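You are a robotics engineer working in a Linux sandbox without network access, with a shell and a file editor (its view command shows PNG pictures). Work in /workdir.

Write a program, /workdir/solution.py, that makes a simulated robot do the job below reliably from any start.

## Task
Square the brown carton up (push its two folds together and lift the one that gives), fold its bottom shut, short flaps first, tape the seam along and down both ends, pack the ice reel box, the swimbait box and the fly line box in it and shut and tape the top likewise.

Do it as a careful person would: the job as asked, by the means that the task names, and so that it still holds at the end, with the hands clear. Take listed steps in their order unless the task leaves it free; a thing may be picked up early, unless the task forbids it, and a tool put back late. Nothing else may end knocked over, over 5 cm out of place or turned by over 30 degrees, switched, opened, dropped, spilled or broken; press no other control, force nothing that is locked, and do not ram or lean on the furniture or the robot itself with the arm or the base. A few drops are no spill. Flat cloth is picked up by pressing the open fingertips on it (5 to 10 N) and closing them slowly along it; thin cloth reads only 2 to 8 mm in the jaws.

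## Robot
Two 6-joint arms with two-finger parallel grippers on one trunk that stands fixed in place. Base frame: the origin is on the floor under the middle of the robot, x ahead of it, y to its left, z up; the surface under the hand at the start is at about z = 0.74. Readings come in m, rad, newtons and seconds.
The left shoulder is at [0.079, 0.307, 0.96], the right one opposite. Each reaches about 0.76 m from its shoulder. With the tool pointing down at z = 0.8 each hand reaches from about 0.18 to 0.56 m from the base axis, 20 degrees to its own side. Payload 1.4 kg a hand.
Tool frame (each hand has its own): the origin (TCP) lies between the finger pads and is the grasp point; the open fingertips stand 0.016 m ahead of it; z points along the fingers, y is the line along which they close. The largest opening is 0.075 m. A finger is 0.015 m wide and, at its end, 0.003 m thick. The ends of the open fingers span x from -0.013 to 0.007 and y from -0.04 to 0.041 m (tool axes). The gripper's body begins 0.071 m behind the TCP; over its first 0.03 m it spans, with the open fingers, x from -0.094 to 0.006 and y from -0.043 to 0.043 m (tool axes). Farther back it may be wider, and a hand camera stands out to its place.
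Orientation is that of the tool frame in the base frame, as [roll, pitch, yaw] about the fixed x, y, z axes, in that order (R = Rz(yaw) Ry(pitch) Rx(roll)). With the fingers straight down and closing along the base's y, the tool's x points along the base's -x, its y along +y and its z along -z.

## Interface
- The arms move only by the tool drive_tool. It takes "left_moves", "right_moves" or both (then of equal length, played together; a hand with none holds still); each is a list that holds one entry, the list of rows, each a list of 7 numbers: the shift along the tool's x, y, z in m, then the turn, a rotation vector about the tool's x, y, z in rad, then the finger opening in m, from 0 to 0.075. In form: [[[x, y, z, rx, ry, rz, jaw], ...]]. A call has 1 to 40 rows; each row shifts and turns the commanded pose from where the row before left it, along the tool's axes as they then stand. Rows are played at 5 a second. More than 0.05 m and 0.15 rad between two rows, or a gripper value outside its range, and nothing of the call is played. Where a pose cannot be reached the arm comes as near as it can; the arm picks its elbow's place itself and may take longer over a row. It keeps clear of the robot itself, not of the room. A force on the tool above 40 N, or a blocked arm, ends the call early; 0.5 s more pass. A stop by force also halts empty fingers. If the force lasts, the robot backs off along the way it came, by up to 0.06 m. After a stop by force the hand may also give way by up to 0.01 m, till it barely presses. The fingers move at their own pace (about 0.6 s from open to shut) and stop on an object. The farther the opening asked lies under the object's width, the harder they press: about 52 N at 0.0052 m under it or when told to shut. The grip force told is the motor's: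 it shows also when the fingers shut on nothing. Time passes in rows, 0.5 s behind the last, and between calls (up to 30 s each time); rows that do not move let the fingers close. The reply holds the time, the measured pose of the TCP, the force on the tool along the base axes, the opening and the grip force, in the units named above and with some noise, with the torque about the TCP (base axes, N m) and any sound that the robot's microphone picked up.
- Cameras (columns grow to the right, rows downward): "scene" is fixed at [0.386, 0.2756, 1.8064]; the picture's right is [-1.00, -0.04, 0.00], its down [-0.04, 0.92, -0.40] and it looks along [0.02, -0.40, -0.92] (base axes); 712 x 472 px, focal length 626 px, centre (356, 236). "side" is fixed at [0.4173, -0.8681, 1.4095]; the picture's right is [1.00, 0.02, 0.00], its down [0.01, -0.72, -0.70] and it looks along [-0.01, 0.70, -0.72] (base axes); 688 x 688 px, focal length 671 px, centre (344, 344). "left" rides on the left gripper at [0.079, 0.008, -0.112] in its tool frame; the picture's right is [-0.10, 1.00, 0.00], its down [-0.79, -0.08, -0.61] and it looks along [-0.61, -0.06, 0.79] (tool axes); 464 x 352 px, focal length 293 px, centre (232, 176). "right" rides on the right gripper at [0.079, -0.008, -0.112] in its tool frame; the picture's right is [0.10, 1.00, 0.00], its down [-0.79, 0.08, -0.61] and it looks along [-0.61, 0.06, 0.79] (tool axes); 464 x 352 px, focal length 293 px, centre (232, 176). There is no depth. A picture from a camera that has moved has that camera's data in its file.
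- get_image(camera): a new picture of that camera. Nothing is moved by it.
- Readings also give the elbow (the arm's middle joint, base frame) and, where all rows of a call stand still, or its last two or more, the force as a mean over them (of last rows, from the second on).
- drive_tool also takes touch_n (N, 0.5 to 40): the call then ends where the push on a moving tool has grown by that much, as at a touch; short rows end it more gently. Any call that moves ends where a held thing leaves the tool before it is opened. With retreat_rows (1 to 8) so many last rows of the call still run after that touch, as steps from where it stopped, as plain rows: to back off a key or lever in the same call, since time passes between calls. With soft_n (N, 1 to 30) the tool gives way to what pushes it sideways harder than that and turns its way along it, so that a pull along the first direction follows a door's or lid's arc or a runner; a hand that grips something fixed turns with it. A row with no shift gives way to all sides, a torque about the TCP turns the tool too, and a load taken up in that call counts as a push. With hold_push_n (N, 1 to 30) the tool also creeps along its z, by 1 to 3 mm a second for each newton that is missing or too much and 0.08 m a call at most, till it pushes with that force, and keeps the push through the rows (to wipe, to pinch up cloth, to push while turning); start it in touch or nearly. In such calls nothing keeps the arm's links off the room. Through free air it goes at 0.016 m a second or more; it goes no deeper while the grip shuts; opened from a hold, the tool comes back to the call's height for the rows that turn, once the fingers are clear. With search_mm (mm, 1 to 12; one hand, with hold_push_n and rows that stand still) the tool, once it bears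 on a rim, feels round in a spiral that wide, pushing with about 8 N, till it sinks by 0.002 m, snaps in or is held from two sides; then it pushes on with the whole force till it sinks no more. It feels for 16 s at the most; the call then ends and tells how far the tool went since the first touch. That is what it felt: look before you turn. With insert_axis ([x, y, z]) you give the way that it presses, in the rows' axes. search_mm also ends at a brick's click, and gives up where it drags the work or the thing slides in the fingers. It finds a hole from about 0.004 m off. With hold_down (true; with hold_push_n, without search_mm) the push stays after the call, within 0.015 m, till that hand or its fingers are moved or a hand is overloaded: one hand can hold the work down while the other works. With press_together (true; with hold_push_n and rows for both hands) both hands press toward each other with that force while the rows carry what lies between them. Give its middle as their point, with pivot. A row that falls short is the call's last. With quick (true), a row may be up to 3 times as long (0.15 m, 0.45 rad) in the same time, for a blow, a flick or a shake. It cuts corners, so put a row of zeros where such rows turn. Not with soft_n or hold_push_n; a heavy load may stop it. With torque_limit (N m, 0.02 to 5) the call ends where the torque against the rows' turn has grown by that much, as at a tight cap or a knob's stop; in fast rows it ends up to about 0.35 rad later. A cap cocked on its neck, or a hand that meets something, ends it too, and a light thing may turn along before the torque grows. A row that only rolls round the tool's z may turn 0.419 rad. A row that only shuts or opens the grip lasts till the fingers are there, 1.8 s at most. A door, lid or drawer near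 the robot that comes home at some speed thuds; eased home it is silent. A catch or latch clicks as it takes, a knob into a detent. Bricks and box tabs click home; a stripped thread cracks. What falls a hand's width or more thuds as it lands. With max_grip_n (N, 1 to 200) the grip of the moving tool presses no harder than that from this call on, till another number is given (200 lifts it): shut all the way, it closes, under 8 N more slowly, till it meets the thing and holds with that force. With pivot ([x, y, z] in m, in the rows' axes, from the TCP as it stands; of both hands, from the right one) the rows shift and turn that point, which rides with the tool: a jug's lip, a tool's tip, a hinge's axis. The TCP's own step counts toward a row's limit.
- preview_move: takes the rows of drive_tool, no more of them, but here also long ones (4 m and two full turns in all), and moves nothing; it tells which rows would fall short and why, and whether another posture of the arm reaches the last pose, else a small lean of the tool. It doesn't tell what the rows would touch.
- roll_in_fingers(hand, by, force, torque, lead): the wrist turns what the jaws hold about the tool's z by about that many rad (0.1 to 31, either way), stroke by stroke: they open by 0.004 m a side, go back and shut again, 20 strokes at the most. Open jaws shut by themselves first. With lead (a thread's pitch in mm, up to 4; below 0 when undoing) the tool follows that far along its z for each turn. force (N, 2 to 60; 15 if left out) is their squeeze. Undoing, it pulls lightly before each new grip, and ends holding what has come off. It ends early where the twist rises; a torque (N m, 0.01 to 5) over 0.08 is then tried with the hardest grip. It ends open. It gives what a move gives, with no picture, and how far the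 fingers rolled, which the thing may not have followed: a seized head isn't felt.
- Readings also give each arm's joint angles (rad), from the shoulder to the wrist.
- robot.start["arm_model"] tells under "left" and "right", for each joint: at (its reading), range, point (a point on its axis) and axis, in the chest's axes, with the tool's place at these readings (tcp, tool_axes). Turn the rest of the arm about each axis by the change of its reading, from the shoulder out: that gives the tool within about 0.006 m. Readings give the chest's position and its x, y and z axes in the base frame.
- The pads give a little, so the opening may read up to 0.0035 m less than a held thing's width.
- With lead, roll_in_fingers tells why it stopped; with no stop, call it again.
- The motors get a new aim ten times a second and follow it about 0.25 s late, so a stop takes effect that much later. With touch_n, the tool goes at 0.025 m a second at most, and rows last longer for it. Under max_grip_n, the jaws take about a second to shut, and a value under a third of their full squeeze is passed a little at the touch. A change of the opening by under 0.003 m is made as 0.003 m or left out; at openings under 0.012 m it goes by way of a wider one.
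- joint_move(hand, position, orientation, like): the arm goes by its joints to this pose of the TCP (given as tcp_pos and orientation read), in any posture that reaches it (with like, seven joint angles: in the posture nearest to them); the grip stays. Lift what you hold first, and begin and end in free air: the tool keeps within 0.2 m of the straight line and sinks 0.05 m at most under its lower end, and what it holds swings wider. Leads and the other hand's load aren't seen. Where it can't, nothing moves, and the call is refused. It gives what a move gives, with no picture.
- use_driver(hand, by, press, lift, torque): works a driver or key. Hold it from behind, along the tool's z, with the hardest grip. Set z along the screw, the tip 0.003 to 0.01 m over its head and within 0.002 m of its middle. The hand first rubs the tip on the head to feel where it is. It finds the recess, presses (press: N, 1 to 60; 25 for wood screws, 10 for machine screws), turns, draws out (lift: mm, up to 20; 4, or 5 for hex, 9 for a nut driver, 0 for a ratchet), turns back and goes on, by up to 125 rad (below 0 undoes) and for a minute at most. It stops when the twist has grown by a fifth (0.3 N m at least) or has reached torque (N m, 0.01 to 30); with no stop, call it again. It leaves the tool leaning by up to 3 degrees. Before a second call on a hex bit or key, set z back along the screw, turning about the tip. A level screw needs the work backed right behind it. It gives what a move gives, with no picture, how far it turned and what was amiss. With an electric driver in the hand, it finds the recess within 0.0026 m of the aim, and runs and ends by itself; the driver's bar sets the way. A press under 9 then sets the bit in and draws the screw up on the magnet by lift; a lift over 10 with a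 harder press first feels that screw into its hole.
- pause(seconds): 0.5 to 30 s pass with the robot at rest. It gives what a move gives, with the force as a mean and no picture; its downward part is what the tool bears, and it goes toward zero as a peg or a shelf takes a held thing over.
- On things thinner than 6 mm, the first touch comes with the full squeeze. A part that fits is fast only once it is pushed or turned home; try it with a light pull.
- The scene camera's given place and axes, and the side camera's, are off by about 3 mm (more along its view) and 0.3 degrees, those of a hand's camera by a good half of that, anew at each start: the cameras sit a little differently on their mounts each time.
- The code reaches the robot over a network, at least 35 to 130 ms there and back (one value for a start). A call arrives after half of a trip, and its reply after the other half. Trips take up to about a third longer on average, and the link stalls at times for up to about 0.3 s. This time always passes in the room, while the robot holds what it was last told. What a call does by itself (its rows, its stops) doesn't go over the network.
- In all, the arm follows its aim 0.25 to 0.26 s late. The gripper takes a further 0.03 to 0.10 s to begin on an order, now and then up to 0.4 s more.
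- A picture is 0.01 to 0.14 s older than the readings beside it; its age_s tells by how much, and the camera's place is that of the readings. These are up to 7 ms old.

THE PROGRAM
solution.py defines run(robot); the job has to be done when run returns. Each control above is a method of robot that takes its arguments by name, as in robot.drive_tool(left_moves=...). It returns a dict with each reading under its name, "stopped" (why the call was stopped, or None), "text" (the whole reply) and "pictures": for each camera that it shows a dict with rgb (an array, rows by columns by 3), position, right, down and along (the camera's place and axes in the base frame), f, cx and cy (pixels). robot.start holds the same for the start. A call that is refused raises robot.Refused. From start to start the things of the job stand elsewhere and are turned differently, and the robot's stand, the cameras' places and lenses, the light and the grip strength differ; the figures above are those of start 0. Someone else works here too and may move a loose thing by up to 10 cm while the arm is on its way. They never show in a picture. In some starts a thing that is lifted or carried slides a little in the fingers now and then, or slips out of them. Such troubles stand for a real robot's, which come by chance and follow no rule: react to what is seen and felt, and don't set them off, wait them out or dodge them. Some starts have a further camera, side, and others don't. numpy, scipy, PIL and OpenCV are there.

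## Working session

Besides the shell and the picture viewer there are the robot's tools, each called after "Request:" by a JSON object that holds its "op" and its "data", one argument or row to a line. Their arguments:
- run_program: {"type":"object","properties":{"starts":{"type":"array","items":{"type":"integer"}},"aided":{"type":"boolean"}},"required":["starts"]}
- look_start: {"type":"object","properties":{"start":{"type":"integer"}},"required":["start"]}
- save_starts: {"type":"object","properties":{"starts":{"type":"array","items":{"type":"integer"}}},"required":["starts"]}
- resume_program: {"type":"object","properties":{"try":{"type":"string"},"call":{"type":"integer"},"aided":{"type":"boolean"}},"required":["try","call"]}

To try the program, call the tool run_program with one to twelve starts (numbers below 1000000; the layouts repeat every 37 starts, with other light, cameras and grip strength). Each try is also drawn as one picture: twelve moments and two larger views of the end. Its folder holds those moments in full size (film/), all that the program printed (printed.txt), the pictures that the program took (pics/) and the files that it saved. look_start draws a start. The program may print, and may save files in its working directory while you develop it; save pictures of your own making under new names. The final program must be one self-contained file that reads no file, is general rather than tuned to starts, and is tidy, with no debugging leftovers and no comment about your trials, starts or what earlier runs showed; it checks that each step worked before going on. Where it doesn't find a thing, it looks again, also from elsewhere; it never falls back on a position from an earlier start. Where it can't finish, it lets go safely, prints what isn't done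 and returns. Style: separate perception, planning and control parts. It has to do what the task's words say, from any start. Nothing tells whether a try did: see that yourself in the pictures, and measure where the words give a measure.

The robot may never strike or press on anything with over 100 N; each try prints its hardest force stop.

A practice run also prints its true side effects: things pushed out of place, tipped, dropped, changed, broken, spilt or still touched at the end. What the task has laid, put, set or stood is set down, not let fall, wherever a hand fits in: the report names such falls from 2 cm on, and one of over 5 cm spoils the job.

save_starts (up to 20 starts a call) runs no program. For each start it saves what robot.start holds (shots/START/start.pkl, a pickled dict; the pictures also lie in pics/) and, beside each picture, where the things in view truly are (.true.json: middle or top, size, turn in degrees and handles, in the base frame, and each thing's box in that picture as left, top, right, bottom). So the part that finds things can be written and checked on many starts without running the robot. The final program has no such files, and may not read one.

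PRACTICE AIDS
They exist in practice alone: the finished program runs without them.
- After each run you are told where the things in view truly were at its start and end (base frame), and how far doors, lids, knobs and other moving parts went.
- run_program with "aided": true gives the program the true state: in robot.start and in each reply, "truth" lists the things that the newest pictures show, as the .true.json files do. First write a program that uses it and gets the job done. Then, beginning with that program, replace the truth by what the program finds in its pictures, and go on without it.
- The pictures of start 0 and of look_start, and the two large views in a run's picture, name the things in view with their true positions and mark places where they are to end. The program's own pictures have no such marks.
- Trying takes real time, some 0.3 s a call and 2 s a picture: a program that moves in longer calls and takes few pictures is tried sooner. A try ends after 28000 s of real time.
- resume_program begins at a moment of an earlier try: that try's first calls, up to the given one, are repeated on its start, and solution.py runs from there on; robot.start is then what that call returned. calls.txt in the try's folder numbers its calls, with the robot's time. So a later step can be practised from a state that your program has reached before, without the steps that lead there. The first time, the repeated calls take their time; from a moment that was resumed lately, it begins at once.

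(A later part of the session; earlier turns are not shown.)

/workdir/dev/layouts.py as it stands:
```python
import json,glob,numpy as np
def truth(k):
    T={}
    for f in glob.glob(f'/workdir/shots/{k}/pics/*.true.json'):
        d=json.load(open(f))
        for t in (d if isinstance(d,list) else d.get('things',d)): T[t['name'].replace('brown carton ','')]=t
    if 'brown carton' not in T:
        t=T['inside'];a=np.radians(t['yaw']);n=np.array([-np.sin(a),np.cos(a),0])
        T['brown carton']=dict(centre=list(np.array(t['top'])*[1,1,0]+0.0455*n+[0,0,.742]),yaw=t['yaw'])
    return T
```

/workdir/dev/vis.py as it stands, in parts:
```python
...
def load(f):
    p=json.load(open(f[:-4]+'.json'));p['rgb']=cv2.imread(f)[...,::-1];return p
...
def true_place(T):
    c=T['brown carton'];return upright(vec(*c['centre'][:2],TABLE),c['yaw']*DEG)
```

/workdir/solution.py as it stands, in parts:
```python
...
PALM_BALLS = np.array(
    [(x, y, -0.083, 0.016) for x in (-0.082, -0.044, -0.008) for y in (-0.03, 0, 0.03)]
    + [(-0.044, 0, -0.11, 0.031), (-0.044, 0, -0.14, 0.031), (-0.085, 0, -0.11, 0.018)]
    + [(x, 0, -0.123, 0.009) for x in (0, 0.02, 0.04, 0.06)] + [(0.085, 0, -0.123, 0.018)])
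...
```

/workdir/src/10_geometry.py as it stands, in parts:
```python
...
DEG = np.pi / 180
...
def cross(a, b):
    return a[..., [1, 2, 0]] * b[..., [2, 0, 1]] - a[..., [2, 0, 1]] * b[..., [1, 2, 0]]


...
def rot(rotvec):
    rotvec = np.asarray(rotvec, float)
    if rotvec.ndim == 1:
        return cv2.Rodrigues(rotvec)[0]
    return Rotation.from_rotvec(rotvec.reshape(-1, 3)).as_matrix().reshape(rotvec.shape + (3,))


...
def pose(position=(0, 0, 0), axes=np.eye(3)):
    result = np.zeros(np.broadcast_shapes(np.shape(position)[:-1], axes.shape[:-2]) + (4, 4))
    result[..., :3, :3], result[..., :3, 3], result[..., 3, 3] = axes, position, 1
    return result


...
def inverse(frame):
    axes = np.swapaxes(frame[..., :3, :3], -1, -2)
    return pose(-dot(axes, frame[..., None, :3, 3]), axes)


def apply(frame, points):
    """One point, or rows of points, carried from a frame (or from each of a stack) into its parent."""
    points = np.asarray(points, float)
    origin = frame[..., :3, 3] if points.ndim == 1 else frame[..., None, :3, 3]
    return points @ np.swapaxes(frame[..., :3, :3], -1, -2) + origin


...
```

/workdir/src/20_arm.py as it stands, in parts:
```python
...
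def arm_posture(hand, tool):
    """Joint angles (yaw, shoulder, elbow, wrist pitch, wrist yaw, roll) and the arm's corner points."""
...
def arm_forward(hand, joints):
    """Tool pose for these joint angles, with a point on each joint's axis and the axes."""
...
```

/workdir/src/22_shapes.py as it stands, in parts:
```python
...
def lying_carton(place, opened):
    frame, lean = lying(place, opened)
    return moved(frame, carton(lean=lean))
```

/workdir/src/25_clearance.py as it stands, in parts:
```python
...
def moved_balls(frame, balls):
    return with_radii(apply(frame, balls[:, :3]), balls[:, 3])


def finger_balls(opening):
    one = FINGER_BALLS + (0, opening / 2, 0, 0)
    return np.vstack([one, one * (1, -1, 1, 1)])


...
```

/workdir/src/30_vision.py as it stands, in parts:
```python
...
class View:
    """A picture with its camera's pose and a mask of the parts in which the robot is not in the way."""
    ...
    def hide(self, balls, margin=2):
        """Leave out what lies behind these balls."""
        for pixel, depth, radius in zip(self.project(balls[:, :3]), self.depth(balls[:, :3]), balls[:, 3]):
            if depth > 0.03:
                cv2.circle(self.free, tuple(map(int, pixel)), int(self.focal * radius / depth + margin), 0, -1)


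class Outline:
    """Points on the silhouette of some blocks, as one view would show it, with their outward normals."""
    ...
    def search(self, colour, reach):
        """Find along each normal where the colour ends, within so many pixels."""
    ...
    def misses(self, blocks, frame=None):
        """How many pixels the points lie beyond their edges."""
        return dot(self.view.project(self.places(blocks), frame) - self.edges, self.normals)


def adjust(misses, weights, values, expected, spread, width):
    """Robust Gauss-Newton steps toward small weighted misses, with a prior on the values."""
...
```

```bash
cd /workdir; cat dev/lab.py; cat dev/mk.sh dev/tail.py dev/fake.py dev/dry.py
```

```text
# development helpers (appended after src for experiments)
import pickle
np.set_printoptions(precision=3,suppress=True,linewidth=200)
class Abort(Exception): pass
class Lab:
    def __init__(s,robot):
        s.robot=robot;s.r=robot.start;s.T={};s.take(s.r)
        s.cmd={h:s.at(h) for h in HANDS};s.jaw={h:(0.0 if s.r[h+'_gripper_force']>3 or s.r[h+'_finger_gap']<0.002 else min(.075,s.r[h+'_finger_gap'])) for h in HANDS}
        s.mem={};s.log={}
        if s.r['clock']>0:
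            import glob
            for f in sorted(glob.glob('/workdir/runs/*/lab.pkl'))[::-1]:
                d=pickle.load(open(f,'rb'))
                ks=[k for k in d if -0.01<s.key()[0]-k[0]<0.6 and np.abs(np.subtract(k,s.key())[1:]).max()<.011]
                if ks: s.cmd,s.jaw,s.T,s.mem=pickle.loads(d[ks[-1]]);break
            else: print('NO SAVED STATE')
    def key(s): return (s.r['clock'],*np.round(s.r['right_tcp_pos'],2),*np.round(s.r['left_tcp_pos'],2))
    def save(s):
        s.log[s.key()]=pickle.dumps((s.cmd,s.jaw,s.T,s.mem));pickle.dump(s.log,open('lab.pkl','wb'))
    def take(s,r):
        if 'left_tcp_pos' in r: s.r=r
        for t in r.get('truth',[]): s.T[t['name'].replace('brown carton ','')]=t
        s.fresh=[t['name'].replace('brown carton ','') for t in r.get('truth',[])]
    def at(s,h): return pose(s.r[h+'_tcp_pos'],Rotation.from_euler('xyz',s.r[h+'_orientation']).as_matrix())
    def img(s,*cams):
        for c in cams:
            r=s.robot.get_image(camera=c);s.take(r)
        s.save()
        return r['pictures'][c]
    def go(s,left=None,right=None,v=0.15,w=0.6,lj=None,rj=None,tag=None,still=0,**kw):
        paths={h:(p if isinstance(p,list) else [p]) for h,p in(('left',left),('right',right)) if p is not None}
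        for h,j in(('left',lj),('right',rj)):
            if j is not None:
                s.jaw[h]=j;paths.setdefault(h,[s.cmd[h]])
        n=max(len(p) for p in paths.values())
        for h in paths: paths[h]=[s.cmd[h]]+paths[h]+[paths[h][-1]]*(n-len(paths[h]))
        cost=np.cumsum([0]+[max(max(gap(p[i],p[i+1])[0]/(v*.2),gap(p[i],p[i+1])[1]/(w*.2),1e-6) for p in paths.values()) for i in range(n)])
        N=int(np.ceil(cost[-1]));ts=np.interp(np.linspace(0,cost[-1],N+1),cost,np.arange(n+1))
        P={h:[between(p[min(int(t),n-1)],p[min(int(t),n-1)+1],t-min(int(t),n-1)) for t in ts]+[p[-1]]*still for h,p in paths.items()}
        N+=still
        for a in range(0,N,40):
            b=min(N,a+40);args={}
            for h,p in P.items():
                rows=[]
                for i in range(a,b):
                    d=inverse(p[i])@p[i+1];rows.append([float(x) for x in(*d[:3,3],*rotvec_of(d),s.jaw[h])])
                args[h+'_moves']=[rows]
            r=s.robot.drive_tool(**args,**kw);s.take(r)
            for h in P: s.cmd[h]=P[h][b]
            ex=s.extra()
            if ex: print('   !',ex)
            if r['stopped'] or 'out of reach' in r['text']:
                print('   stopped',r['stopped'])
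                for h in P: s.cmd[h]=s.at(h)
                if 'touch_n' not in kw: s.show('ABORT');s.img('side');raise Abort()
                break
        if tag: s.show(tag,list(P))
        s.save()
        return r
    def extra(s):
        return [l for l in s.r['text'].split('\n') if l and not l.startswith(('left_','right_','clock','chest','left joints','right joints','stops so far'))]
    def show(s,tag,hs=HANDS):
        o=f"{tag} t={s.r['clock']}"
        for h in hs:
            o+=f" | {h[0]} p{s.at(h)[:3,3]} e{np.round(1000*(s.at(h)[:3,3]-s.cmd[h][:3,3]),1)} {gap(s.at(h),s.cmd[h])[1]/DEG:.1f}d F{s.r[h+'_contact_force']} g{s.r[h+'_finger_gap']}"
        print(o);s.state()
    def state(s):
        T=s.T
        if 'brown carton' not in T: return
        g=lambda n:(f"{T[n]['now']:.0f}"+('' if n in s.fresh else '?')) if n in T else '-'
        c=T['brown carton']
        print('      carton',c['centre'],c['yaw'],c['tilt'],'' if 'brown carton' in s.fresh else '?','walls',g('left wall'),g('right wall'),g('back wall'),'bot LRFB',*[g(n+' bottom flap') for n in('left','right','front','back')],'top',*[g(n+' top flap') for n in('left','right','front','back')])
def tip_pose(p,axes): return pose(np.asarray(p)-axes@TIP,axes)
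def logk(L,h):
    q=arm_posture(h,L.at(h))[0];qc=arm_posture(h,L.cmd[h])[0];T,P,A=arm_forward(h,q)
    F=np.array(L.r[h+'_contact_force']);M=np.array(L.r[h+'_moment'])
    tau=np.cross(A,T[:3,3]-P)@F+A@M
    print('K',h,*np.round(q-qc,4),*np.round(tau,3))
KJ=vec(320,400,300,15,15,15)
def push(h,T,F,at=None):
    q=arm_posture(h,T)[0];_,P,A=arm_forward(h,q)
    p=apply(T,TIP) if at is None else at
    return arm_forward(h,q+np.cross(A,p-P)@F/KJ)[0]
def flat(L):
    c=L.T['brown carton'];a=c['yaw']*DEG;u=vec(np.cos(a),np.sin(a),0)
    return vec(*c['centre'][:2],0.74),u,cross(Z,u)
def lean(d,deg,cam): return tool_axes(-Z*np.cos(deg*DEG)+unit(d)*np.sin(deg*DEG),cam)
def pt_pose(p,axes,pt): return pose(np.asarray(p)-axes@pt,axes)
def squeeze_pose(h,c,u,n,elev,gam,half,sgn=1):
    w=-SIDE[h]*u   # outward normal of this hand's wall
    d=-n*np.cos(elev*DEG)+Z*np.sin(elev*DEG)
    along=-(w*np.cos(gam*DEG)+d*np.sin(gam*DEG))
    R=tool_axes(along,-sgn*d)
    return pt_pose(c+half*w,R,vec(-0.013 if sgn>0 else 0.007,0,0.016))
def tcarton(L):
    """true frame: x left->right wall, z bottom->top, origin centre of the four walls"""
    T=L.T;c=np.mean([T[k]['centre'] for k in('brown carton','left wall','right wall','back wall')],0)
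    t=-unit(np.array(T['left wall']['axis'],float));u=np.array(T['front bottom flap']['axis'],float)*-1
    t2=unit(np.mean([T[k+' top flap']['pivot'] for k in('left','right','front','back')],0)-np.mean([T[k+' bottom flap']['pivot'] for k in('left','right','front','back')],0))
    u=unit(u-t2*(u@t2))
    return pose(c,np.column_stack([u,cross(t2,u),t2]))
def desc(C): return f"c{C[:3,3]} u{C[:3,0]} top{C[:3,2]}"
def roll(L,C,e0,e1,target,gam=35,sq=0.010,sgn=-1,lift=0.02,pics=()):
    """C: true frame; target: function share-> frame"""
    u=C[:3,0]*(-1 if C[1,0]>0 else 1);u=unit(u*vec(1,1,0));n=cross(Z,u);c=C[:3,3]
    P=lambda h,half:squeeze_pose(h,c,u,n,e0,gam,half,sgn)
    for h in HANDS: travel(L,h,P(h,.145),.075)
    L.go(left=P('left',.11-sq),right=P('right',.11-sq),v=0.04,tag='squeezed');print(desc(tcarton(L)))
    if pics:L.img(*pics)
    rel={h:inverse(C)@L.cmd[h] for h in HANDS}
    for seg in target:
        print('margins',[round(min(reach_margin(h,F@rel[h]) for F in seg),2) for h in HANDS])
        L.go(left=[F@rel['left'] for F in seg],right=[F@rel['right'] for F in seg],v=0.08,w=0.4,tag='carry');print(desc(tcarton(L)),'want',desc(seg[-1]))
        if pics:L.img(*pics)
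    u=seg[-1][:3,0]*(-1 if seg[-1][1,0]>0 else 1)
    L.go(left=shifted(L.cmd['left'],-0.035*u),right=shifted(L.cmd['right'],0.035*u),v=0.04,tag='released');print(desc(tcarton(L)))
def yawed(c,deg): return pose(c,rot(Z*deg*DEG))
def things(L,skip=()):
    B=[TABLE_BLOCK]+TRUNK
    for k,t in L.T.items():
        if ('box' in k or 'gun' in k) and k not in skip and t.get('tilt',0)<20 and t['centre'][2]<0.79: B.append(Block(yawed(t['centre'],t['yaw']),t['size']))
    if 'carton' not in skip and 'left wall' in L.T:
        if L.T['left wall']['now']>40: B.append(Block(tcarton(L),(.23,.165,.25)))
        else: o,u,n=flat(L);B.append(Block(pose(o+.075*u,np.column_stack([u,n,Z])),(.37,.25,.026)))
    if 'leaf' in L.mem: B.append(Block(*L.mem['leaf']))
    return B
def other(h): return HANDS[1-HANDS.index(h)]
def travel(L,h,T,jaw=None,skip=(),load=None,**kw):
    if jaw is not None: L.jaw[h]=jaw
    B=things(L,skip);ob=arm_balls(other(h),L.cmd[other(h)],L.jaw[other(h)])
    def room(t):
        b=arm_balls(h,t,L.jaw[h],load);return np.minimum(clearance(b,B),spacing(b,ob)-0.03)
    if reach_margin(h,T)<0.02: print('GOAL MARGIN',h,reach_margin(h,T))
    P=free_path(h,L.cmd[h],T,room)
    if P is None: raise SystemExit(f'no path {h} {room(L.cmd[h])} {room(T)}')
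    return L.go(**{h:P},**{'v':0.22,'w':0.7,**kw})
def carton_blocks(C,lo=0.125,hi=0.125): return [Block(C@pose((0,0,(hi-lo)/2)),(.218,.155,lo+hi))]
def grips(h,C,axis,half,at):
    w=axis*(1 if axis[1]*SIDE[h]>0 else -1);fw=unit(cross(w,Z))*SIDE[h]
    e,g,s=grid(np.arange(10,171,5)*DEG,np.arange(15,76,5)*DEG,[-1,1])
    d=swung(-fw,Z,e);pt=np.where(s[:,None]>0,vec(.007,0,.016),vec(-.013,0,.016))
    return placed(pt,tool_axes(-swung(w,d,g),-s[:,None]*d),at+half*w),w,np.column_stack([e/DEG,g/DEG,s])
def carry_path(C,D,ext,n=8,lift=0.025):
    cs=np.column_stack(grid([-.11,.11],[-.078,.078],[-ext[0],ext[1]]))
    P=between(C,D,np.linspace(0,1,n+1))
    P=shifted(P,(TABLE+lift-apply(P,cs)[...,2].min(-1))[:,None]*Z)
    return np.concatenate([C[None],P,D[None]])
def plan_carry(L,C,targets,ax,ext=(.125,.125),up=0.0):
    B=things(L,('carton',));axis=unit(C[:3,ax]*vec(1,1,0));half=(.11,.0785)[ax];G={}
    for h in HANDS:
        T,w,par=grips(h,C,axis,half,C[:3,3]+up*Z)
        own=clearance(arm_balls(h,shifted(T,.012*w),.075),carton_blocks(C,*ext))>0.004
        sc=lambda T:np.minimum(reach_margin(h,T),15*clearance(arm_balls(h,T,.075),B))
        m=np.minimum(sc(shifted(T,-.01*w)),sc(shifted(T,.03*w)));k=own&(m>.05)
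        G[h]=(inverse(C)@T[k],C[:3,:3].T@w,par[k],m[k])
    best=(-9,)
    for D in targets:
        P=carry_path(C,D,ext);res={}
        for h in HANDS:
            rel,w,par,m=G[h];T=P[:,None]@shifted(rel,-.01*w);Te=D@shifted(rel,.03*w)
            m=np.minimum(m,np.minimum(reach_margin(h,T).min(0),reach_margin(h,Te)))
            top=np.argsort(-m)[:6];m2=np.minimum(m[top],15*clearance(arm_balls(h,Te[top],.075),B));i=top[m2.argmax()];res[h]=(m2.max(),rel[i],w,par[i])
        s=min(r[0] for r in res.values())
        if s>best[0]:best=(s,P,res)
    print('plan',best[0],desc(best[1][-1]),[best[2][h][3] for h in HANDS])
    return best[1:]
def do_carry(L,P,res,F=7,pics=()):
    G=lambda h,Fr,out:Fr@shifted(res[h][1],out*res[h][2])
    S=lambda h,Fr:pressing(h,G(h,Fr,0),-F*(Fr[:3,:3]@res[h][2]))
    for h in HANDS: travel(L,h,G(h,P[0],.03),.075)
    L.go(**{h:[G(h,P[0],0),S(h,P[0])] for h in HANDS},v=0.04,tag='squeezed');print(desc(tcarton(L)))
    if pics:L.img(*pics)
    for seg in(P[1:2],P[2:6],P[6:-1],P[-1:]):
        L.go(**{h:[S(h,Fr) for Fr in seg] for h in HANDS},v=0.06,w=0.4);print(desc(tcarton(L)),'want',desc(seg[-1]),L.r['left_contact_force'],L.r['right_contact_force'])
        if pics:L.img(*pics)
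    L.go(**{h:[G(h,P[-1],0),G(h,P[-1],.03)] for h in HANDS},v=0.04,tag='released');print(desc(tcarton(L)))
def home(L,*hs):
    for h in hs or HANDS: travel(L,h,pose(vec(.3,SIDE[h]*.33,.98),lean(X,0,-X)))
ROLLER=vec(.1415,-.0505,0)
def gun_grip(beta,gx=-0.06,gz=0.0):
    return pose((gx,-.017,gz),tool_axes(swung(-Z,X,beta*DEG),-X+0*Z if beta<80 else -Z))
def gun_at(p,s,th):
    x=swung(s,Z,th*DEG);y=swung(Z,-s,th*DEG);return placed(ROLLER,np.stack([x,y,cross(x,y)],-1),p)
def best(h,T,B=(),jaw=0.0,tag=''):
    """T: (steps,cands,4,4)"""
    m=reach_margin(h,T).min(0)
    if B: m=np.minimum(m,15*clearance(arm_balls(h,T,jaw),B).min(0))
    i=m.argmax();print('best',tag,h,i,round(m[i],2));return i
def stand(L):
    """frame of the upright carton: z up, x along the seam (pointing right), origin at the upper creases"""
    C=tcarton(L);u=unit(C[:3,0]*vec(1,1,0));u=u*(-1 if u[1]>0 else 1)
    return upright(C[:3,3]+.05*Z,heading(u))
def dirs(lo=0,hi=70,step=10,az=20,roll=30):
    t,a,r=grid(np.arange(lo,hi+1,step)*DEG,np.arange(0,360,az)*DEG,np.arange(0,360,roll)*DEG)
    al=swung(-Z,swung(X,Y,a),t);e=swung(Y,-X,a)
    return tool_axes(al,swung(e,cross(al,e),r)),np.column_stack([t,a,r])/DEG
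def lcrease(w): return w*.1118-.0033*Z if abs(w[0])>.5 else w*.0768+.0006*Z
def flap_block(S,w,ang):
    d=swung(Z,-w,ang*DEG);n=swung(w,Z,ang*DEG)
    return Block(S@pose(lcrease(w)+.0382*d,np.column_stack([d,cross(n,d),n])),(.0764,.143 if abs(w[0])>.5 else .213,.0035))
def body_block(S): return Block(S@pose((0,0,(TABLE-S[2,3])/2)),(.227,.157,S[2,3]-TABLE))
def flap_point(S,w,ang,r=.05,off=0.0,along=0.0):
    return apply(S,lcrease(w)+r*swung(Z,-w,ang*DEG)+(.00175+off)*swung(w,Z,ang*DEG)+along*cross(Z,w))
def plan_fold(L,h,S,w,angs,others,r=.05,along=0.0):
    """orientation for which only the tip meets the flap"""
    R,par=dirs(10,70);B=things(L,('carton',))+wall_blocks(S)+others;m=reach_margin(h,placed(TIP,R,flap_point(S,w,angs[0],r,.03,0)))
    for a in angs:
        T=placed(TIP,R,flap_point(S,w,a,r,.004,along));m=np.minimum(m,reach_margin(h,T))
    k=np.where(m>.1)[0];m=m[k];R=R[k]
    for a in angs:
        T=placed(TIP,R,flap_point(S,w,a,r,.004,along));b=arm_balls(h,T,0.0)
        far=np.linalg.norm(b[0,:,:3]-apply(T[0],TIP),axis=-1)>.03
        m=np.minimum(m,np.minimum(25*clearance(b,B),0.15+40*clearance(b[:,far],[flap_block(S,w,a)])))
    i=m.argmax();print('fold',h,par[k[i]],round(m[i],2));return R[i]
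def wall_blocks(S):
    d=S[2,3]-TABLE
    return [Block(S@pose((k*.1118,0,-d/2)),(.0035,.15,d)) for k in(1,-1)]+[Block(S@pose((0,k*.0768,-d/2)),(.22,.0035,d)) for k in(1,-1)]
def pick_pair(opts,jaws=(0,0),K=70,tag=''):
    """opts[h]=(T[steps,n],score[n])"""
    I={};Bl={}
    for h,j in zip(HANDS,jaws):
        T,m=opts[h];o=np.argsort(-m)[:K*4];I[h]=o[np.unique(np.r_[np.arange(min(K//2,len(o))),np.arange(0,len(o),8)])];Bl[h]=arm_balls(h,T[:,I[h]],j)[...,1::2,:]
    sp=np.min([spacing(a[:,None],b[None]) for a,b in zip(Bl['left'],Bl['right'])],0)
    sc=np.minimum(np.minimum.outer(opts['left'][1][I['left']],opts['right'][1][I['right']]),10*(sp-.01))
    i,j=np.unravel_index(sc.argmax(),sc.shape);print('pair',tag,round(sc.max(),2),round(sp[i,j],3),opts['left'][1][I['left'][i]].round(2),opts['right'][1][I['right'][j]].round(2))
    return {'left':I['left'][i],'right':I['right'][j]}
def on_flap(S,w,a,R,r,off=0.0,along=0.0):
    T=placed(TIP,R,flap_point(S,w,a,r,0,along));fb=flap_block(S,w,a);n=fb.frame[:3,2]
    b=apply(inverse(fb.frame)@T,np.vstack([finger_balls(0),PALM_BALLS])[:,:3]);rad=np.r_[finger_balls(0)[:,3],PALM_BALLS[:,3]]
    over=np.maximum(np.abs(b[...,:2])-fb.half[:2],0);e=rad**2-(over**2).sum(-1)
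    pen=np.where(e>0,np.sqrt(np.abs(e))+fb.half[2]-b[...,2],-1).max(-1)
    return shifted(T,(pen+off)[...,None]*n),pen
def plan_folds(L,S,W,keys,others):
    """keys: (angle,r,along)"""
    opts={};RR={};B=things(L,('carton',))+wall_blocks(S)+others
    for h in HANDS:
        R,par=dirs(10,70);kk=[(keys[0][0],keys[0][1],.025,keys[0][2])]+[(a,r,0,al) for a,r,al in keys]
        res=[on_flap(S,W[h],a,R,r,off,al*(np.sign(cross(Z,W[h])@X*-SIDE[h]) or 1)) for a,r,off,al in kk];T=np.array([r[0] for r in res]);pen=np.max([r[1] for r in res],0)
        m=np.minimum(reach_margin(h,T).min(0),.6-30*pen);k=m>.05;T=T[:,k]
        opts[h]=(T,np.minimum(m[k],.15+25*clearance(arm_balls(h,T,0),B).min(0)));RR[h]=(R[k],par[k])
    I=pick_pair(opts);print([RR[h][1][I[h]] for h in HANDS])
    ka=np.array(keys,float)
    def P(h,a,off=0):
        return on_flap(S,W[h],a,RR[h][0][I[h]],np.interp(a,ka[:,0],ka[:,1]),off,np.interp(a,ka[:,0],ka[:,2])*(np.sign(cross(Z,W[h])@X*-SIDE[h]) or 1))[0]
    return P
def move_open(L,S,D,ws=(X,-X,Y,-Y)):
    res=[]
    for h in HANDS:
      for w in ws:
        a,c=grid(np.arange(-45,46,5)*DEG,[-1,1]);t=cross(Z,w)
        G=placed(TIP,tool_axes(swung(-Z,t,a),c[:,None]*t),lcrease(w)+.04*Z)
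        m=reach_margin(h,np.array([F@G for F in(shifted(S,.06*Z),S,D,shifted(D,.06*Z))])).min(0);i=m.argmax();res.append((m[i],h,tuple(w),a[i]/DEG,c[i],G[i]))
    r=max(res,key=lambda r:r[0]);print(r[:5]);h=r[1];G=r[5];J=lambda j:{h[0]+'j':j}
    travel(L,h,shifted(S@G,.06*Z),.04)
    L.go(**{h:S@G},v=.08);L.go(**J(0),still=5,max_grip_n=25)
    L.go(**{h:shifted(D@G,.004*Z)},v=.05,w=.3,tag='moved');print(desc(tcarton(L)))
    L.go(**{h:D@G},v=.05);L.go(**J(.04),still=3);L.go(**{h:shifted(D@G,.06*Z)},v=.08);home(L,h)
def straddle(L,h,S,w,B):
    t,c=grid(np.arange(-45,46,3)*DEG,[-1,1]);a=cross(Z,w)
    R=tool_axes(swung(-Z,a,t),c[:,None]*a);best=None
    for off in(-.02,-.01,0,.01,.02):
        P=lambda R,jaw,z,off=off:S@placed(TIP,R,w*(.1145-jaw/2+max(jaw-.04,0)*.45)+z*Z+off*a)
        T=np.array([P(R,.06,z) for z in(.085,0,-.04)]);m=np.minimum(reach_margin(h,T).min(0),25*clearance(arm_balls(h,T,.06),B).min(0))
        i=m.argmax()
        if best is None or m[i]>best[0]:best=(m[i],t[i]/DEG,c[i],off,lambda jaw,z,P=P,R=R[i]:P(R,jaw,z))
    print(h,np.round(best[:4],2));return best[4]
def overbend(L,h,S,w,hold):
    B=things(L,('carton',))+[flap_block(S,v,0) for v in(Y,-Y)]+wall_blocks(S)[2:]
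    P=straddle(L,h,S,w,B);J=lambda j:{h[0]+'j':j}
    travel(L,h,P(.06,.085),.06,max_grip_n=15);L.go(**{h:[P(.06,.03),P(.06,-.04)]},v=.06)
    for j in(.048,.036,.026):L.go(**{h:P(j,-.04)},**J(j))
    L.take(robot_pause(L,hold));L.show('squeezed',[h])
    L.go(**{h:P(.06,-.04)},**J(.06));L.go(**{h:[P(.06,.03),P(.06,.085)]},v=.1,tag='out');home(L,h)
def robot_pause(L,s): return L.robot.pause(seconds=s)
def hinge(S,w,T,ang): return S@turned(T,np.asarray(ang)[...,None]*DEG*cross(w,Z),lcrease(w))
def plan_pinch(L,S,w,top,others,hands=HANDS):
    a=cross(Z,w);half=.0715 if w[0] else .1065
    t,c,al,r=grid(np.arange(-90,91,10)*DEG,[-1,1],np.linspace(-1,1,7)*(half-.025),[.035,.05])
    G=placed(TIP,tool_axes(swung(-Z,a,t),c[:,None]*swung(a,Z,t)),lcrease(w)+r[:,None]*Z+al[:,None]*a)
    out=G@pose((0,0,-.05));B=things(L,('carton',))+wall_blocks(S)+others;res=[]
    for h in hands:
        T=np.array([hinge(S,w,out,0),*[hinge(S,w,G,x) for x in np.linspace(0,top,5)],hinge(S,w,out,.6*top)])
        m=reach_margin(h,T).min(0);k=np.where(m>.05)[0]
        if not len(k):continue
        cl=np.minimum(clearance(arm_balls(h,T[1:-1,k],.004),B).min(0),clearance(arm_balls(h,T[[0,1,3,-1]][:,k],.03),B).min(0))
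        own=clearance(moved_balls(T[1,k],PALM_BALLS),[flap_block(S,w,0)]);tipout=clearance(moved_balls(T[0,k],finger_balls(0)),[flap_block(S,w,0)])
        sc=np.minimum(m[k],30*np.min([cl,own,tipout+.005],0));i=k[sc.argmax()];res.append((sc.max(),h,t[i]/DEG,c[i],al[i],r[i],G[i]))
    b=max(res,key=lambda r:r[0]);print('pinch',w,b[1],np.round([b[0],*b[2:6]],3));return b[1],b[6]
def pinch_fold(L,S,w,top,others,hold=4):
    h,G=plan_pinch(L,S,w,top,others);J=lambda j:{h[0]+'j':j};out=G@pose((0,0,-.05))
    travel(L,h,hinge(S,w,out,0),.03);L.go(**{h:hinge(S,w,G,0)},v=.08);L.go(**J(0),still=5,max_grip_n=25,tag='grip')
    P=lambda x,G=G:shifted(hinge(S,w,G,x),-.003*Z*min(x/20,1))
    L.go(**{h:[P(x) for x in np.linspace(0,top,9)]},v=.08,w=.5,still=hold*5,tag='folded');L.img('side')
    L.go(**{h:[hinge(S,w,G,x) for x in np.linspace(top,.58*top,4)]},v=.08,w=.5);L.go(**J(.025),still=2);L.go(**{h:hinge(S,w,out,.58*top)},v=.08,tag='off')
    return h
def hold_pose(L,h,S,x,others=()):
    """open fingertips across the seam"""
    t,c=grid(np.arange(-70,71,5)*DEG,[-1,1]);R=tool_axes(swung(-Z,X,t),c[:,None]*swung(X,Z,t))
    low=np.where(R[:,2,0]>0,-.013,.007);pt=np.column_stack([low,0*low,0*low+.016])
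    P=lambda z,k=slice(None):S@placed(pt[k],R[k],vec(x,0,z))
    T=np.array([P(z) for z in(.075,.04,.003)]);B=things(L,('carton',))+list(others)
    m=np.minimum(reach_margin(h,T).min(0),20*clearance(body_balls(h,T[-1]),B+[body_block(S)]));return m,t,c,P
#!/bin/bash
# mk.sh exp/file.py : experiment build
cd /workdir; cat src/10_geometry.py src/20_arm.py src/22_shapes.py src/25_clearance.py dev/lab.py "$@" dev/tail.py > solution.py; python3 -c "import ast;ast.parse(open('solution.py').read())"
_run=run
def run(robot):
    try:_run(robot)
    except Abort: print('aborted')
"""fake.py START : run solution.py against a perfect kinematic robot (pictures and truth frozen)"""
import sys,pickle,json,glob,runpy,os,numpy as np
from scipy.spatial.transform import Rotation as Ro
class Fake:
    class Refused(Exception):pass
    def __init__(s,k):
        s.start=pickle.load(open(f'/workdir/shots/{k}/start.pkl','rb'));T={}
        for f in glob.glob(f'/workdir/shots/{k}/pics/*.true.json'):
            for t in json.load(open(f))['things']:T[t['name']]=t
        s.start['truth']=list(T.values());s.r=dict(s.start);s.r.update(text='',stopped=None);s.n=0
    def get_image(s,camera): return {'pictures':{camera:s.start['pictures'][camera]},'text':'','stopped':None,'truth':s.start['truth']}
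    def pause(s,seconds): return dict(s.r)
    def drive_tool(s,**kw):
        s.n+=1
        for h in('left','right'):
            if h+'_moves' not in kw:continue
            p=np.array(s.r[h+'_tcp_pos']);R=Ro.from_euler('xyz',s.r[h+'_orientation']);rows=kw[h+'_moves'][0];assert 1<=len(rows)<=40
            for r in rows:
                assert np.linalg.norm(r[:3])<=.05 and np.linalg.norm(r[3:6])<=.15 and 0<=r[6]<=.075,r
                p=p+R.apply(r[:3]);R=R*Ro.from_rotvec(r[3:6])
            s.r.update({h+'_tcp_pos':list(p),h+'_orientation':list(R.as_euler('xyz')),h+'_finger_gap':r[6]})
        s.r['clock']=round(s.r['clock']+.2*len(rows)+.5,1);return dict(s.r)
if __name__=='__main__':
    os.makedirs('/tmp/fake',exist_ok=True);os.chdir('/tmp/fake');R=Fake(int(sys.argv[1]));runpy.run_path('/workdir/solution.py')['run'](R);print('calls',R.n,'clock',R.r['clock'])
"""dry run of an experiment up to its first drive call, from the newest saved lab state of a run"""
import sys,pickle,glob;sys.path.insert(0,'/workdir')
import solution as S,numpy as np
d=pickle.load(open(glob.glob(f'/workdir/runs/{sys.argv[1]}*/lab.pkl')[0],'rb'));keys=list(d)
k=keys[int(sys.argv[2])] if len(sys.argv)>2 else keys[-1];print('state',k[0],len(keys))
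def init(s,robot):
    s.robot=robot;s.cmd,s.jaw,s.T,s.mem=pickle.loads(d[k]);s.fresh=[];s.r={'clock':0,'text':'','stopped':None,**{h+n:v for h in S.HANDS for n,v in(('_contact_force',[0,0,0]),('_finger_gap',0),('_gripper_force',0),('_moment',[0,0,0]))}}
def go(s,left=None,right=None,lj=None,rj=None,tag=None,**kw):
    for h,p,j in(('left',left,lj),('right',right,rj)):
        if j is not None:s.jaw[h]=j
        if p is None:continue
        p=np.array(p if isinstance(p,list) else [p]);m=S.reach_margin(h,p).min();s.cmd[h]=p[-1]
        if m<0.12:print('  margin',tag,h,round(m,2),S.arm_posture(h,p[S.reach_margin(h,p).argmin()])[0])
    sp=S.spacing(*[S.arm_balls(h,s.cmd[h],s.jaw[h]) for h in S.HANDS])
    if sp<0.04:print('  spacing',tag,round(sp,3))
    return s.r
S.Lab.__init__=init;S.Lab.go=go;S.Lab.img=lambda *a:None;S.Lab.state=lambda s:None;S.Lab.at=lambda s,h:s.cmd[h];S.Lab.take=lambda *a:None;S.Lab.show=lambda *a:None;S.Lab.save=lambda *a:None
class R:
    def __getattr__(s,n): return lambda **k:{}
S.run(R())
```

```bash
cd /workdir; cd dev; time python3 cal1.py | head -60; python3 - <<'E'
import pickle
s=pickle.load(open('/workdir/shots/5/start.pkl','rb'))
print(s['arm_model']['left'])
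print(s['text'][:1500])
E
```

```text
5 l 00 [-1.15 -0.59  2.38  0.86  0.54  0.85] [-9.4 -2.6 -7.5] [-1.1 -0.6  0.1] sd 2.3 n 101 100 0.47
5 l 00 [-0.2  -0.78  2.23  1.01  0.13  0.48] [-7.9  7.3 -2.9] [ 0.1 -1.2  0.3] sd 9.5 n 65 65 0.45
5 l 01 [-0.2  -0.78  2.23  1.02  0.13  0.48] [1.1 4.  0.1] [-0.4 -2.6  0.4] sd 9.4 n 69 69 0.31
5 l 01 [-0.2  -0.78  2.22  1.01  0.12  0.47] [-7.4  5.3 -3.4] [ 0.1 -1.7  0.3] sd 9.6 n 66 66 0.4
5 l 01 [-0.42  0.01  1.73  1.3  -0.04  1.41] [-1.   6.5 -1.5] [-0.8 -0.5  0.9] sd 2.5 n 107 100 0.35
5 l 01 [-0.46  0.76  1.02  1.24 -0.1   1.62] [-4.1  2.5  2.9] [-1.1 -0.   0.8] sd 3.0 n 113 88 0.2
5 l 02 [ 0.2   0.72  1.55  1.08 -1.1   1.3 ] [-0.9  0.2 -1.6] [-0.7 -0.2  2.9] sd 3.8 n 49 47 0.12
5 l 02 [ 0.14 -0.14  2.46  0.84 -0.87  1.64] [-2.1 -1.3 -0.9] [-1.3  0.   2.5] sd 1.3 n 90 90 0.14
5 l 02 [-0.48 -0.56  2.88 -0.15 -0.25  1.85] [-3.8  1.8 -5.7] [-1.7  0.2  1.3] sd 1.6 n 84 84 0.22
5 l 02 [-0.48 -0.56  2.89 -0.15 -0.24  1.85] [-2.4  1.6 -5.7] [-1.6 -0.   1.1] sd 1.5 n 87 87 0.21
5 l 03 [-0.49 -0.55  2.88 -0.17 -0.25  1.84] [-6.2  5.5 -3.8] [-1.5  0.1  1.5] sd 1.5 n 89 87 0.17
5 l 03 [-0.52  0.28  2.73 -0.99 -0.06  1.75] [-2.7  6.1 -4.6] [-1.3 -0.2  1.1] sd 1.3 n 94 87 0.26
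5 l 03 [-1.17  0.4   2.2   0.16  0.84  1.35] [-7.6  2.9 -8.8] [-0.5  0.3  0.1] sd 1.9 n 136 109 0.15
5 l 03 [-1.19  0.95  0.62  1.34  0.54  0.02] [ -8.3 -12.1   0. ] [-0.8 -0.6  0. ] sd 2.7 n 80 80 0.14
5 l 04 [-0.67  0.12  1.66  1.1  -0.14 -1.69] [ 4.2 -6.3 -1.8] [ 1.  -0.1  0.9] sd 6.3 n 109 109 0.15
5 l 04 [-0.24  0.95  1.24  1.38 -1.17 -1.02] [-1.8  0.2  4.5] [ 0.1 -1.2  2.6] sd 1.1 n 109 80 0.14
5 l 04 [-0.23  0.96  1.23  1.4  -1.17 -1.  ] [-2.6  0.8  4. ] [ 0.2 -1.2  2.5] sd 1.1 n 106 80 0.12
5 l 04 [-0.24  0.96  1.22  1.39 -1.18 -1.01] [-1.7  1.1  5.5] [ 0.  -1.1  2.7] sd 1.2 n 103 74 0.12
5 l 05 [ 0.23  0.3   2.01  0.46 -1.33 -1.35] [ 1.3  1.9 -0.5] [ 0.4 -0.1  2.5] sd 3.2 n 63 61 0.19
5 l 05 [-0.01 -0.76  2.72  0.45 -0.85 -1.7 ] [ 2.6  2.3 -3.3] [ 1.7 -0.2  2.8] sd 2.9 n 90 89 0.13
5 l 05 [-0.72 -0.21  2.7  -0.67 -0.44 -1.78] [ 5.7  1.5 -2.7] [1.5 0.6 2.1] sd 6.9 n 59 49 0.18
5 l 05 [ 0.04  0.36  2.87 -0.97 -1.13 -1.61] [ 4.8 -4.3 -6.4] [0.6 0.1 1.5] sd 1.4 n 81 81 0.18
5 r 061 [ 0.19 -1.    2.44  0.89 -0.05 -1.7 ] [ -9.8  -4.6 -12.6] [ 3.3 -0.6 -4.1] sd 1.8 n 126 123 0.21
5 r 064 [-0.2  -0.02  2.61  0.39  0.65 -1.85] [-5.8 -5.6 -6. ] [ 2.7 -0.7 -5.3] sd 2.1 n 90 90 0.14
5 r 066 [ 0.47  0.16  1.62  1.33 -0.03 -1.71] [-5.4 -4.9 -3. ] [ 2.5 -1.5 -3.7] sd 1.9 n 100 100 0.17
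5 r 068 [ 0.47  0.17  1.61  1.34 -0.03 -1.7 ] [-5.4 -4.6 -2.4] [ 2.4 -1.6 -3.8] sd 1.9 n 98 98 0.16
5 r 071 [ 0.47  0.17  1.61  1.34 -0.04 -1.71] [-3.1 -4.6 -3.2] [ 2.4 -1.5 -3.6] sd 2.0 n 100 100 0.23
5 r 073 [ 0.01  0.75  1.09  1.35  0.21 -1.64] [-0.3 -5.8 -3.4] [ 2.  -1.5 -4. ] sd 1.2 n 112 110 0.18
5 r 076 [ 0.92  0.76  1.56  1.19 -0.82 -0.81] [-10.8   2.1  -2.3] [-0.1 -1.6 -1.8] sd 1.7 n 102 83 0.07
5 r 078 [ 0.21 -0.21  1.83  1.17  0.07  0.18] [-3.7  3.4 -3.5] [-1.3 -1.7 -4.1] sd 3.4 n 91 91 0.21
5 r 081 [ 1.03  0.18  1.88  1.23 -0.63  0.6 ] [ 2.2  8.4 -4.6] [-1.8 -0.7 -2.2] sd 1.8 n 122 118 0.23
5 r 083 [ 1.16 -0.65  2.22  1.24 -0.87  0.13] [-1.3  8.5 -8.6] [-0.6 -1.  -2.5] sd 1.8 n 91 91 0.2
5 r 085 [ 1.16 -0.64  2.22  1.25 -0.87  0.15] [-1.6  7.6 -8.6] [-0.9 -1.2 -2.7] sd 1.8 n 84 84 0.14
5 r 088 [ 1.17 -0.64  2.21  1.25 -0.89  0.15] [-4.3  7.2 -9.9] [-0.6 -0.8 -2.8] sd 1.9 n 79 79 0.2
11 l 00 [-0.24 -0.74  2.76  0.26 -0.31  1.27] [ 4.  10.6 -5.2] [0.9 1.2 2.2] sd 2.1 n 76 74 0.19
11 l 00 [-1.11 -0.38  2.45  0.25  0.4   1.64] [-1.8  1.7 -0.3] [0.1 1.1 3.7] sd 1.8 n 142 141 0.18
11 l 01 [-1.11 -0.38  2.46  0.25  0.42  1.65] [-0.5  1.8  0.1] [0.2 1.3 3.7] sd 1.7 n 142 142 0.17
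11 l 01 [-1.12 -0.38  2.45  0.25  0.41  1.64] [-2.5  2.  -0.4] [-0.1  1.   3.8] sd 1.8 n 139 139 0.18
11 l 01 [-0.66  0.26  2.39 -0.36 -0.38  0.84] [ 4.6  5.4 -1.5] [0.  1.2 2.8] sd 2.0 n 75 75 0.07
11 l 01 [-0.61  0.55  1.69  0.51 -0.48  0.5 ] [2.5 4.8 0.1] [-0.8  1.1  2.9] sd 1.2 n 87 87 0.05
11 l 02 [-1.04 -0.14  1.78  0.99  0.18  0.12] [-2.3 -4.8 -7.1] [-2.2  1.5  2.7] sd 5.6 n 81 81 0.29
11 l 02 [-0.79  0.5   1.24  1.35 -0.07 -0.89] [1.3 0.7 3.7] [-1.2 -1.7  2.7] sd 1.4 n 119 119 0.2
11 l 02 [-0.43  0.12  1.79  1.32 -0.47 -1.13] [-0.6  4.   4.8] [ 0.1 -1.8  3.1] sd 2.9 n 91 88 0.09
11 l 02 [-0.43  0.12  1.8   1.32 -0.47 -1.14] [-0.6  3.3  4. ] [ 0.1 -1.9  2.9] sd 2.8 n 91 85 0.1
11 l 03 [-0.43  0.11  1.79  1.32 -0.48 -1.15] [0.5 3.5 4.8] [ 0.1 -1.9  3.2] sd 2.8 n 94 90 0.1
11 l 03 [ 0.22  0.08  2.16  1.21 -0.97 -1.8 ] [-2.6  6.2  0. ] [ 0.9 -0.2  3.5] sd 3.3 n 107 107 0.4
11 l 03 [-0.42  0.02  2.47  0.26 -0.96 -1.39] [-4.1  3.8 -6.2] [-0.7 -0.7  2.5] sd 4.2 n 98 73 0.21
11 l 03 [ 0.15 -0.88  2.6   0.8  -0.99 -1.7 ] [ 1.   1.  -1.3] [ 0.3 -0.3  2.9] sd 7.1 n 89 88 0.15
11 l 03 [ 0.02  0.19  2.86 -0.82 -1.36 -1.7 ] [-0.8  1.3 -0.2] [ 0.  -0.5  2.7] sd 1.5 n 120 110 0.23
11 l 04 [-0.19  0.88  1.44  1.19 -1.27 -0.52] [-1.2  3.7 -0.6] [-1.  -0.6  2.8] sd 1.1 n 119 94 0.17
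11 l 04 [-0.19  0.9   1.44  1.21 -1.26 -0.51] [-0.6  4.5 -1.2] [-0.9 -0.9  2.8] sd 1.1 n 124 98 0.25
11 l 04 [-0.19  0.89  1.44  1.2  -1.27 -0.52] [-0.7  3.7  0.8] [-1.1 -0.5  2.9] sd 1.1 n 118 95 0.16
{'at': [0.17785, 0.29322, 0.0, 1.59418, 1.2528, 1.57219, 0.17366], 'range': [[-2.58309, 3.01942], [-1.53589, 2.05949], [0.0, 0.0], [0.03491, 3.05433], [-1.53589, 1.53589], [0.03491, 3.10669], [-2.05949, 2.05949]], 'point': [[0.06, 0.3, -0.0409], [0.0797, 0.2964, 0.0], [0.0797, 0.2964, 0.0], [0.1548, 0.2829, 0.2527], [0.4023, 0.2384, 0.2334], [0.4413, 0.2314, 0.1595], [0.4025, 0.2385, 0.1241]], 'axis': [[0.0, 0.0, -1.0], [0.177, 0.9842, 0.0], [0.0, 0.0, 0.0], [0.177, 0.9842, 0.0], [0.177, 0.9842, 0.0], [0.9842, -0.177, 0.0012], [-0.0015, -0.0011, 1.0]], 'slides': [False, False, False, False, False, False, False], 'tcp': [0.3587, 0.2388, -0.0069], 'tool_axes': [[-1.0, 0.0043, -0.0015], [0.0043, 1.0, 0.0012], [0.0015, 0.0011, -1.0]]}
clock: 0.0
left_tcp_pos: [0.3586, 0.2388, 0.9533]
left_orientation: [3.14, 0.002, 3.137]
left_contact_force: [-0.7, -0.2, -0.2]
left_moment: [-0.05, -0.01, 0.0]
left_finger_gap: 0.075
left_gripper_force: 0.0
left_joint angles: [0.178, 0.293, 0.0, 1.593, 1.253, 1.573, 0.173]
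left_elbow: [0.1548, 0.2831, 1.213]
right_tcp_pos: [0.2693, -0.0446, 0.9531]
right_orientation: [3.136, -0.001, -3.14]
right_contact_force: [-0.9, 0.0, 0.1]
right_moment: [0.0, 0.01, -0.02]
right_finger_gap: 0.075
right_gripper_force: 0.0
right_joint angles: [0.787, 0.337, 0.0, 1.536, 1.264, 1.566, 0.785]
right_elbow: [0.1361, -0.2239, 1.2089]
chest position: [-0.0, -0.0, 0.9601]
chest axes: [[1.0, -0.0002, 0.0], [0.0002, 1.0, 0.0], [0.0, 0.0, 1.0]]
real	0m2.796s
user	0m2.645s
sys	0m0.209s
```

```bash
cd /workdir/dev; cat > cal2.py <<'E'
from vis import *
D=pickle.load(open('/tmp/cal1.pkl','rb'))
def torques(h,q):
    T,P,A=arm_forward(h,q);ms=[(1.0,(P[1]+P[2])/2,2),(1.0,(P[2]+P[3])/2,3),(0.35,P[3]*.3+P[4]*.7,4),(0.35,P[4],5),(0.6,apply(T,(-.044,0,-.09)),6)]
    return np.array([sum(A[j]@np.cross(c-P[j],-9.81*m*Z) for m,c,n in ms if j<n) for j in range(6)])
data={}
for (s,h),rows in D.items():
    B=lying_carton(true_place(truth(s)),2*DEG);L=[]
    for f,tool,x,sd,mount in rows:
        v=View(load(f));v.hide(moved_balls(tool,np.vstack([finger_balls(.075),PALM_BALLS[:9]])));v.frame=tool@pose(x[:3],rot(x[3:]))@mount
        o=Outline(v,B).search('card',3);q=arm_posture(h,tool)[0];L.append((o,tool,q,torques(h,q),mount,x,sd))
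    data[s,h]=(B,L)
def true_tool(h,tool,q,tau,p):
    d=p[:6]+p[12:18]*tau+p[18:24]*np.tanh(tau/.05)
    return arm_forward(h,q+d)[0]@inverse(arm_forward(h,q)[0])@tool
for name,sp in [('offs',[.03]*6+[1e-6]*18),('offs+mount',[.03]*6+[.002]*3+[.004]*3+[1e-6]*12),('+sag',[.03]*6+[.002]*3+[.004]*3+[.003,.003,.003,.02,.02,.02]+[1e-6]*6),('+sag+play',[.03]*6+[.002]*3+[.004]*3+[.003,.003,.003,.02,.02,.02]+[.01]*6)]:
  print(name)
  for (s,h),(B,L) in data.items():
    def ms(p): return np.concatenate([o.misses(B,true_tool(h,tool,q,tau,p)@mount@pose(p[6:9],rot(p[9:12]))) for o,tool,q,tau,mount,*_ in L])
    W=np.concatenate([l[0].weights for l in L]);p=np.zeros(24)
    for w in(8,4,3,3):p,sd=adjust(ms,W*.15,p,0*p,np.array(sp),w)
    m=ms(p)[W>.3];print(s,h,'rms px',np.sqrt(np.mean(m**2)).round(2),'med',np.median(np.abs(m)).round(2),'offs',(p[:6]/DEG).round(2),'mount',(p[6:9]*1000).round(1),(p[9:12]/DEG).round(2),'sag',(p[12:18]*1000).round(1),'play',(p[18:]/DEG).round(2))
    if name=='+sag+play':print('   per picture',[round(float(np.sqrt(np.median(o.misses(B,true_tool(h,tool,q,tau,p)@mount@pose(p[6:9],rot(p[9:12])))[o.weights>.3]**2))),1) for o,tool,q,tau,mount,*_ in L])
E
time python3 cal2.py
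```

```text
offs
5 left rms px 2.38 med 1.67 offs [-0.1   0.57  0.37 -2.25 -0.49  0.48] mount [-0.  0.  0.] [-0. -0. -0.] sag [ 0.  0.  0. -0.  0.  0.] play [0. 0. 0. 0. 0. 0.]
5 right rms px 2.7 med 1.06 offs [ 0.08 -1.43  1.06 -1.63  1.86 -3.5 ] mount [ 0.  0. -0.] [-0.  0. -0.] sag [ 0.  0. -0. -0.  0.  0.] play [ 0.  0.  0. -0.  0.  0.]
11 left rms px 1.63 med 1.08 offs [ 0.16  0.31  0.15 -0.33  0.63  2.88] mount [-0. -0. -0.] [ 0. -0. -0.] sag [ 0.  0. -0.  0. -0.  0.] play [0. 0. 0. 0. 0. 0.]
offs+mount
5 left rms px 1.51 med 0.94 offs [-0.35  0.34  0.12 -1.72 -0.15  0.24] mount [-1.7  1.8 -1. ] [-0.21 -0.03  0.04] sag [ 0.  0.  0. -0.  0.  0.] play [0. 0. 0. 0. 0. 0.]
5 right rms px 1.94 med 0.97 offs [-0.14 -0.29  0.37 -1.61  1.83 -3.66] mount [ 1.5  1.8 -2.3] [-0.18 -0.11 -0.22] sag [ 0.  0. -0. -0.  0.  0.] play [ 0.  0.  0. -0.  0.  0.]
11 left rms px 1.59 med 1.08 offs [ 0.13  0.48 -0.05 -0.25  0.63  2.83] mount [ 0.2  0.4 -1.1] [ 0.05 -0.06  0.  ] sag [ 0.  0. -0.  0. -0.  0.] play [ 0.  0. -0.  0.  0.  0.]
+sag
5 left rms px 1.24 med 0.72 offs [-0.32 -0.84  0.26 -1.86 -0.16  0.44] mount [-1.   1.6 -0.1] [-0.16 -0.09 -0.02] sag [0.  1.8 1.4 5.5 7.6 0. ] play [0. 0. 0. 0. 0. 0.]
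5 right rms px 1.53 med 0.82 offs [-0.23 -1.67  0.85 -1.68  1.76 -3.92] mount [ 0.7  1.2 -2.4] [-0.16 -0.14 -0.22] sag [ 0.   2.2  0.2  6.6 12.4  0. ] play [0. 0. 0. 0. 0. 0.]
11 left rms px 1.47 med 0.85 offs [ 0.01 -0.27 -0.34 -0.    0.71  2.8 ] mount [ 1.3 -0.6  0.1] [ 0.08 -0.    0.02] sag [ 0.   1.2  0.2 14.4  5.6  0. ] play [ 0.  0. -0.  0.  0.  0.]
+sag+play
5 left rms px 1.21 med 0.68 offs [-0.34 -0.91  0.18 -1.83 -0.13  0.53] mount [-1.   1.6 -0.3] [-0.14 -0.09 -0.02] sag [0.  1.6 1.4 4.7 8.3 0. ] play [ 0.    0.17  0.02  0.04 -0.02  0.  ]
   per picture [0.7, 0.5, 0.6, 1.0, 1.0, 0.7, 0.9, 0.7, 0.7, 0.6, 1.2, 0.5, 0.3, 1.1, 0.3, 0.4, 0.4, 0.9, 0.8, 1.2, 0.8, 0.8]
5 right rms px 1.28 med 0.72 offs [-0.25 -1.68  0.63 -1.58  1.79 -3.9 ] mount [ 1.1  1.1 -2.2] [-0.14 -0.11 -0.21] sag [  0.    2.1  -0.1   8.  -10.8   0. ] play [0.   0.14 0.07 0.07 0.45 0.  ]
   per picture [0.9, 1.2, 0.4, 0.6, 0.6, 0.5, 0.3, 0.5, 1.0, 1.2, 1.1, 1.0]
11 left rms px 1.35 med 0.74 offs [-0.08 -0.75 -0.33 -0.08  0.83  2.73] mount [ 1.1 -0.6  0. ] [0.1  0.02 0.04] sag [ 0.   1.1  0.5 13.1 -5.   0. ] play [ 0.    0.46 -0.04  0.08  0.16  0.  ]
   per picture [1.0, 0.7, 1.0, 0.9, 0.4, 0.5, 1.0, 1.3, 0.3, 1.0, 0.4, 0.9, 1.0, 0.8, 0.8, 0.5, 0.7, 0.5]
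real	0m6.720s
user	0m9.960s
sys	0m0.224s
```

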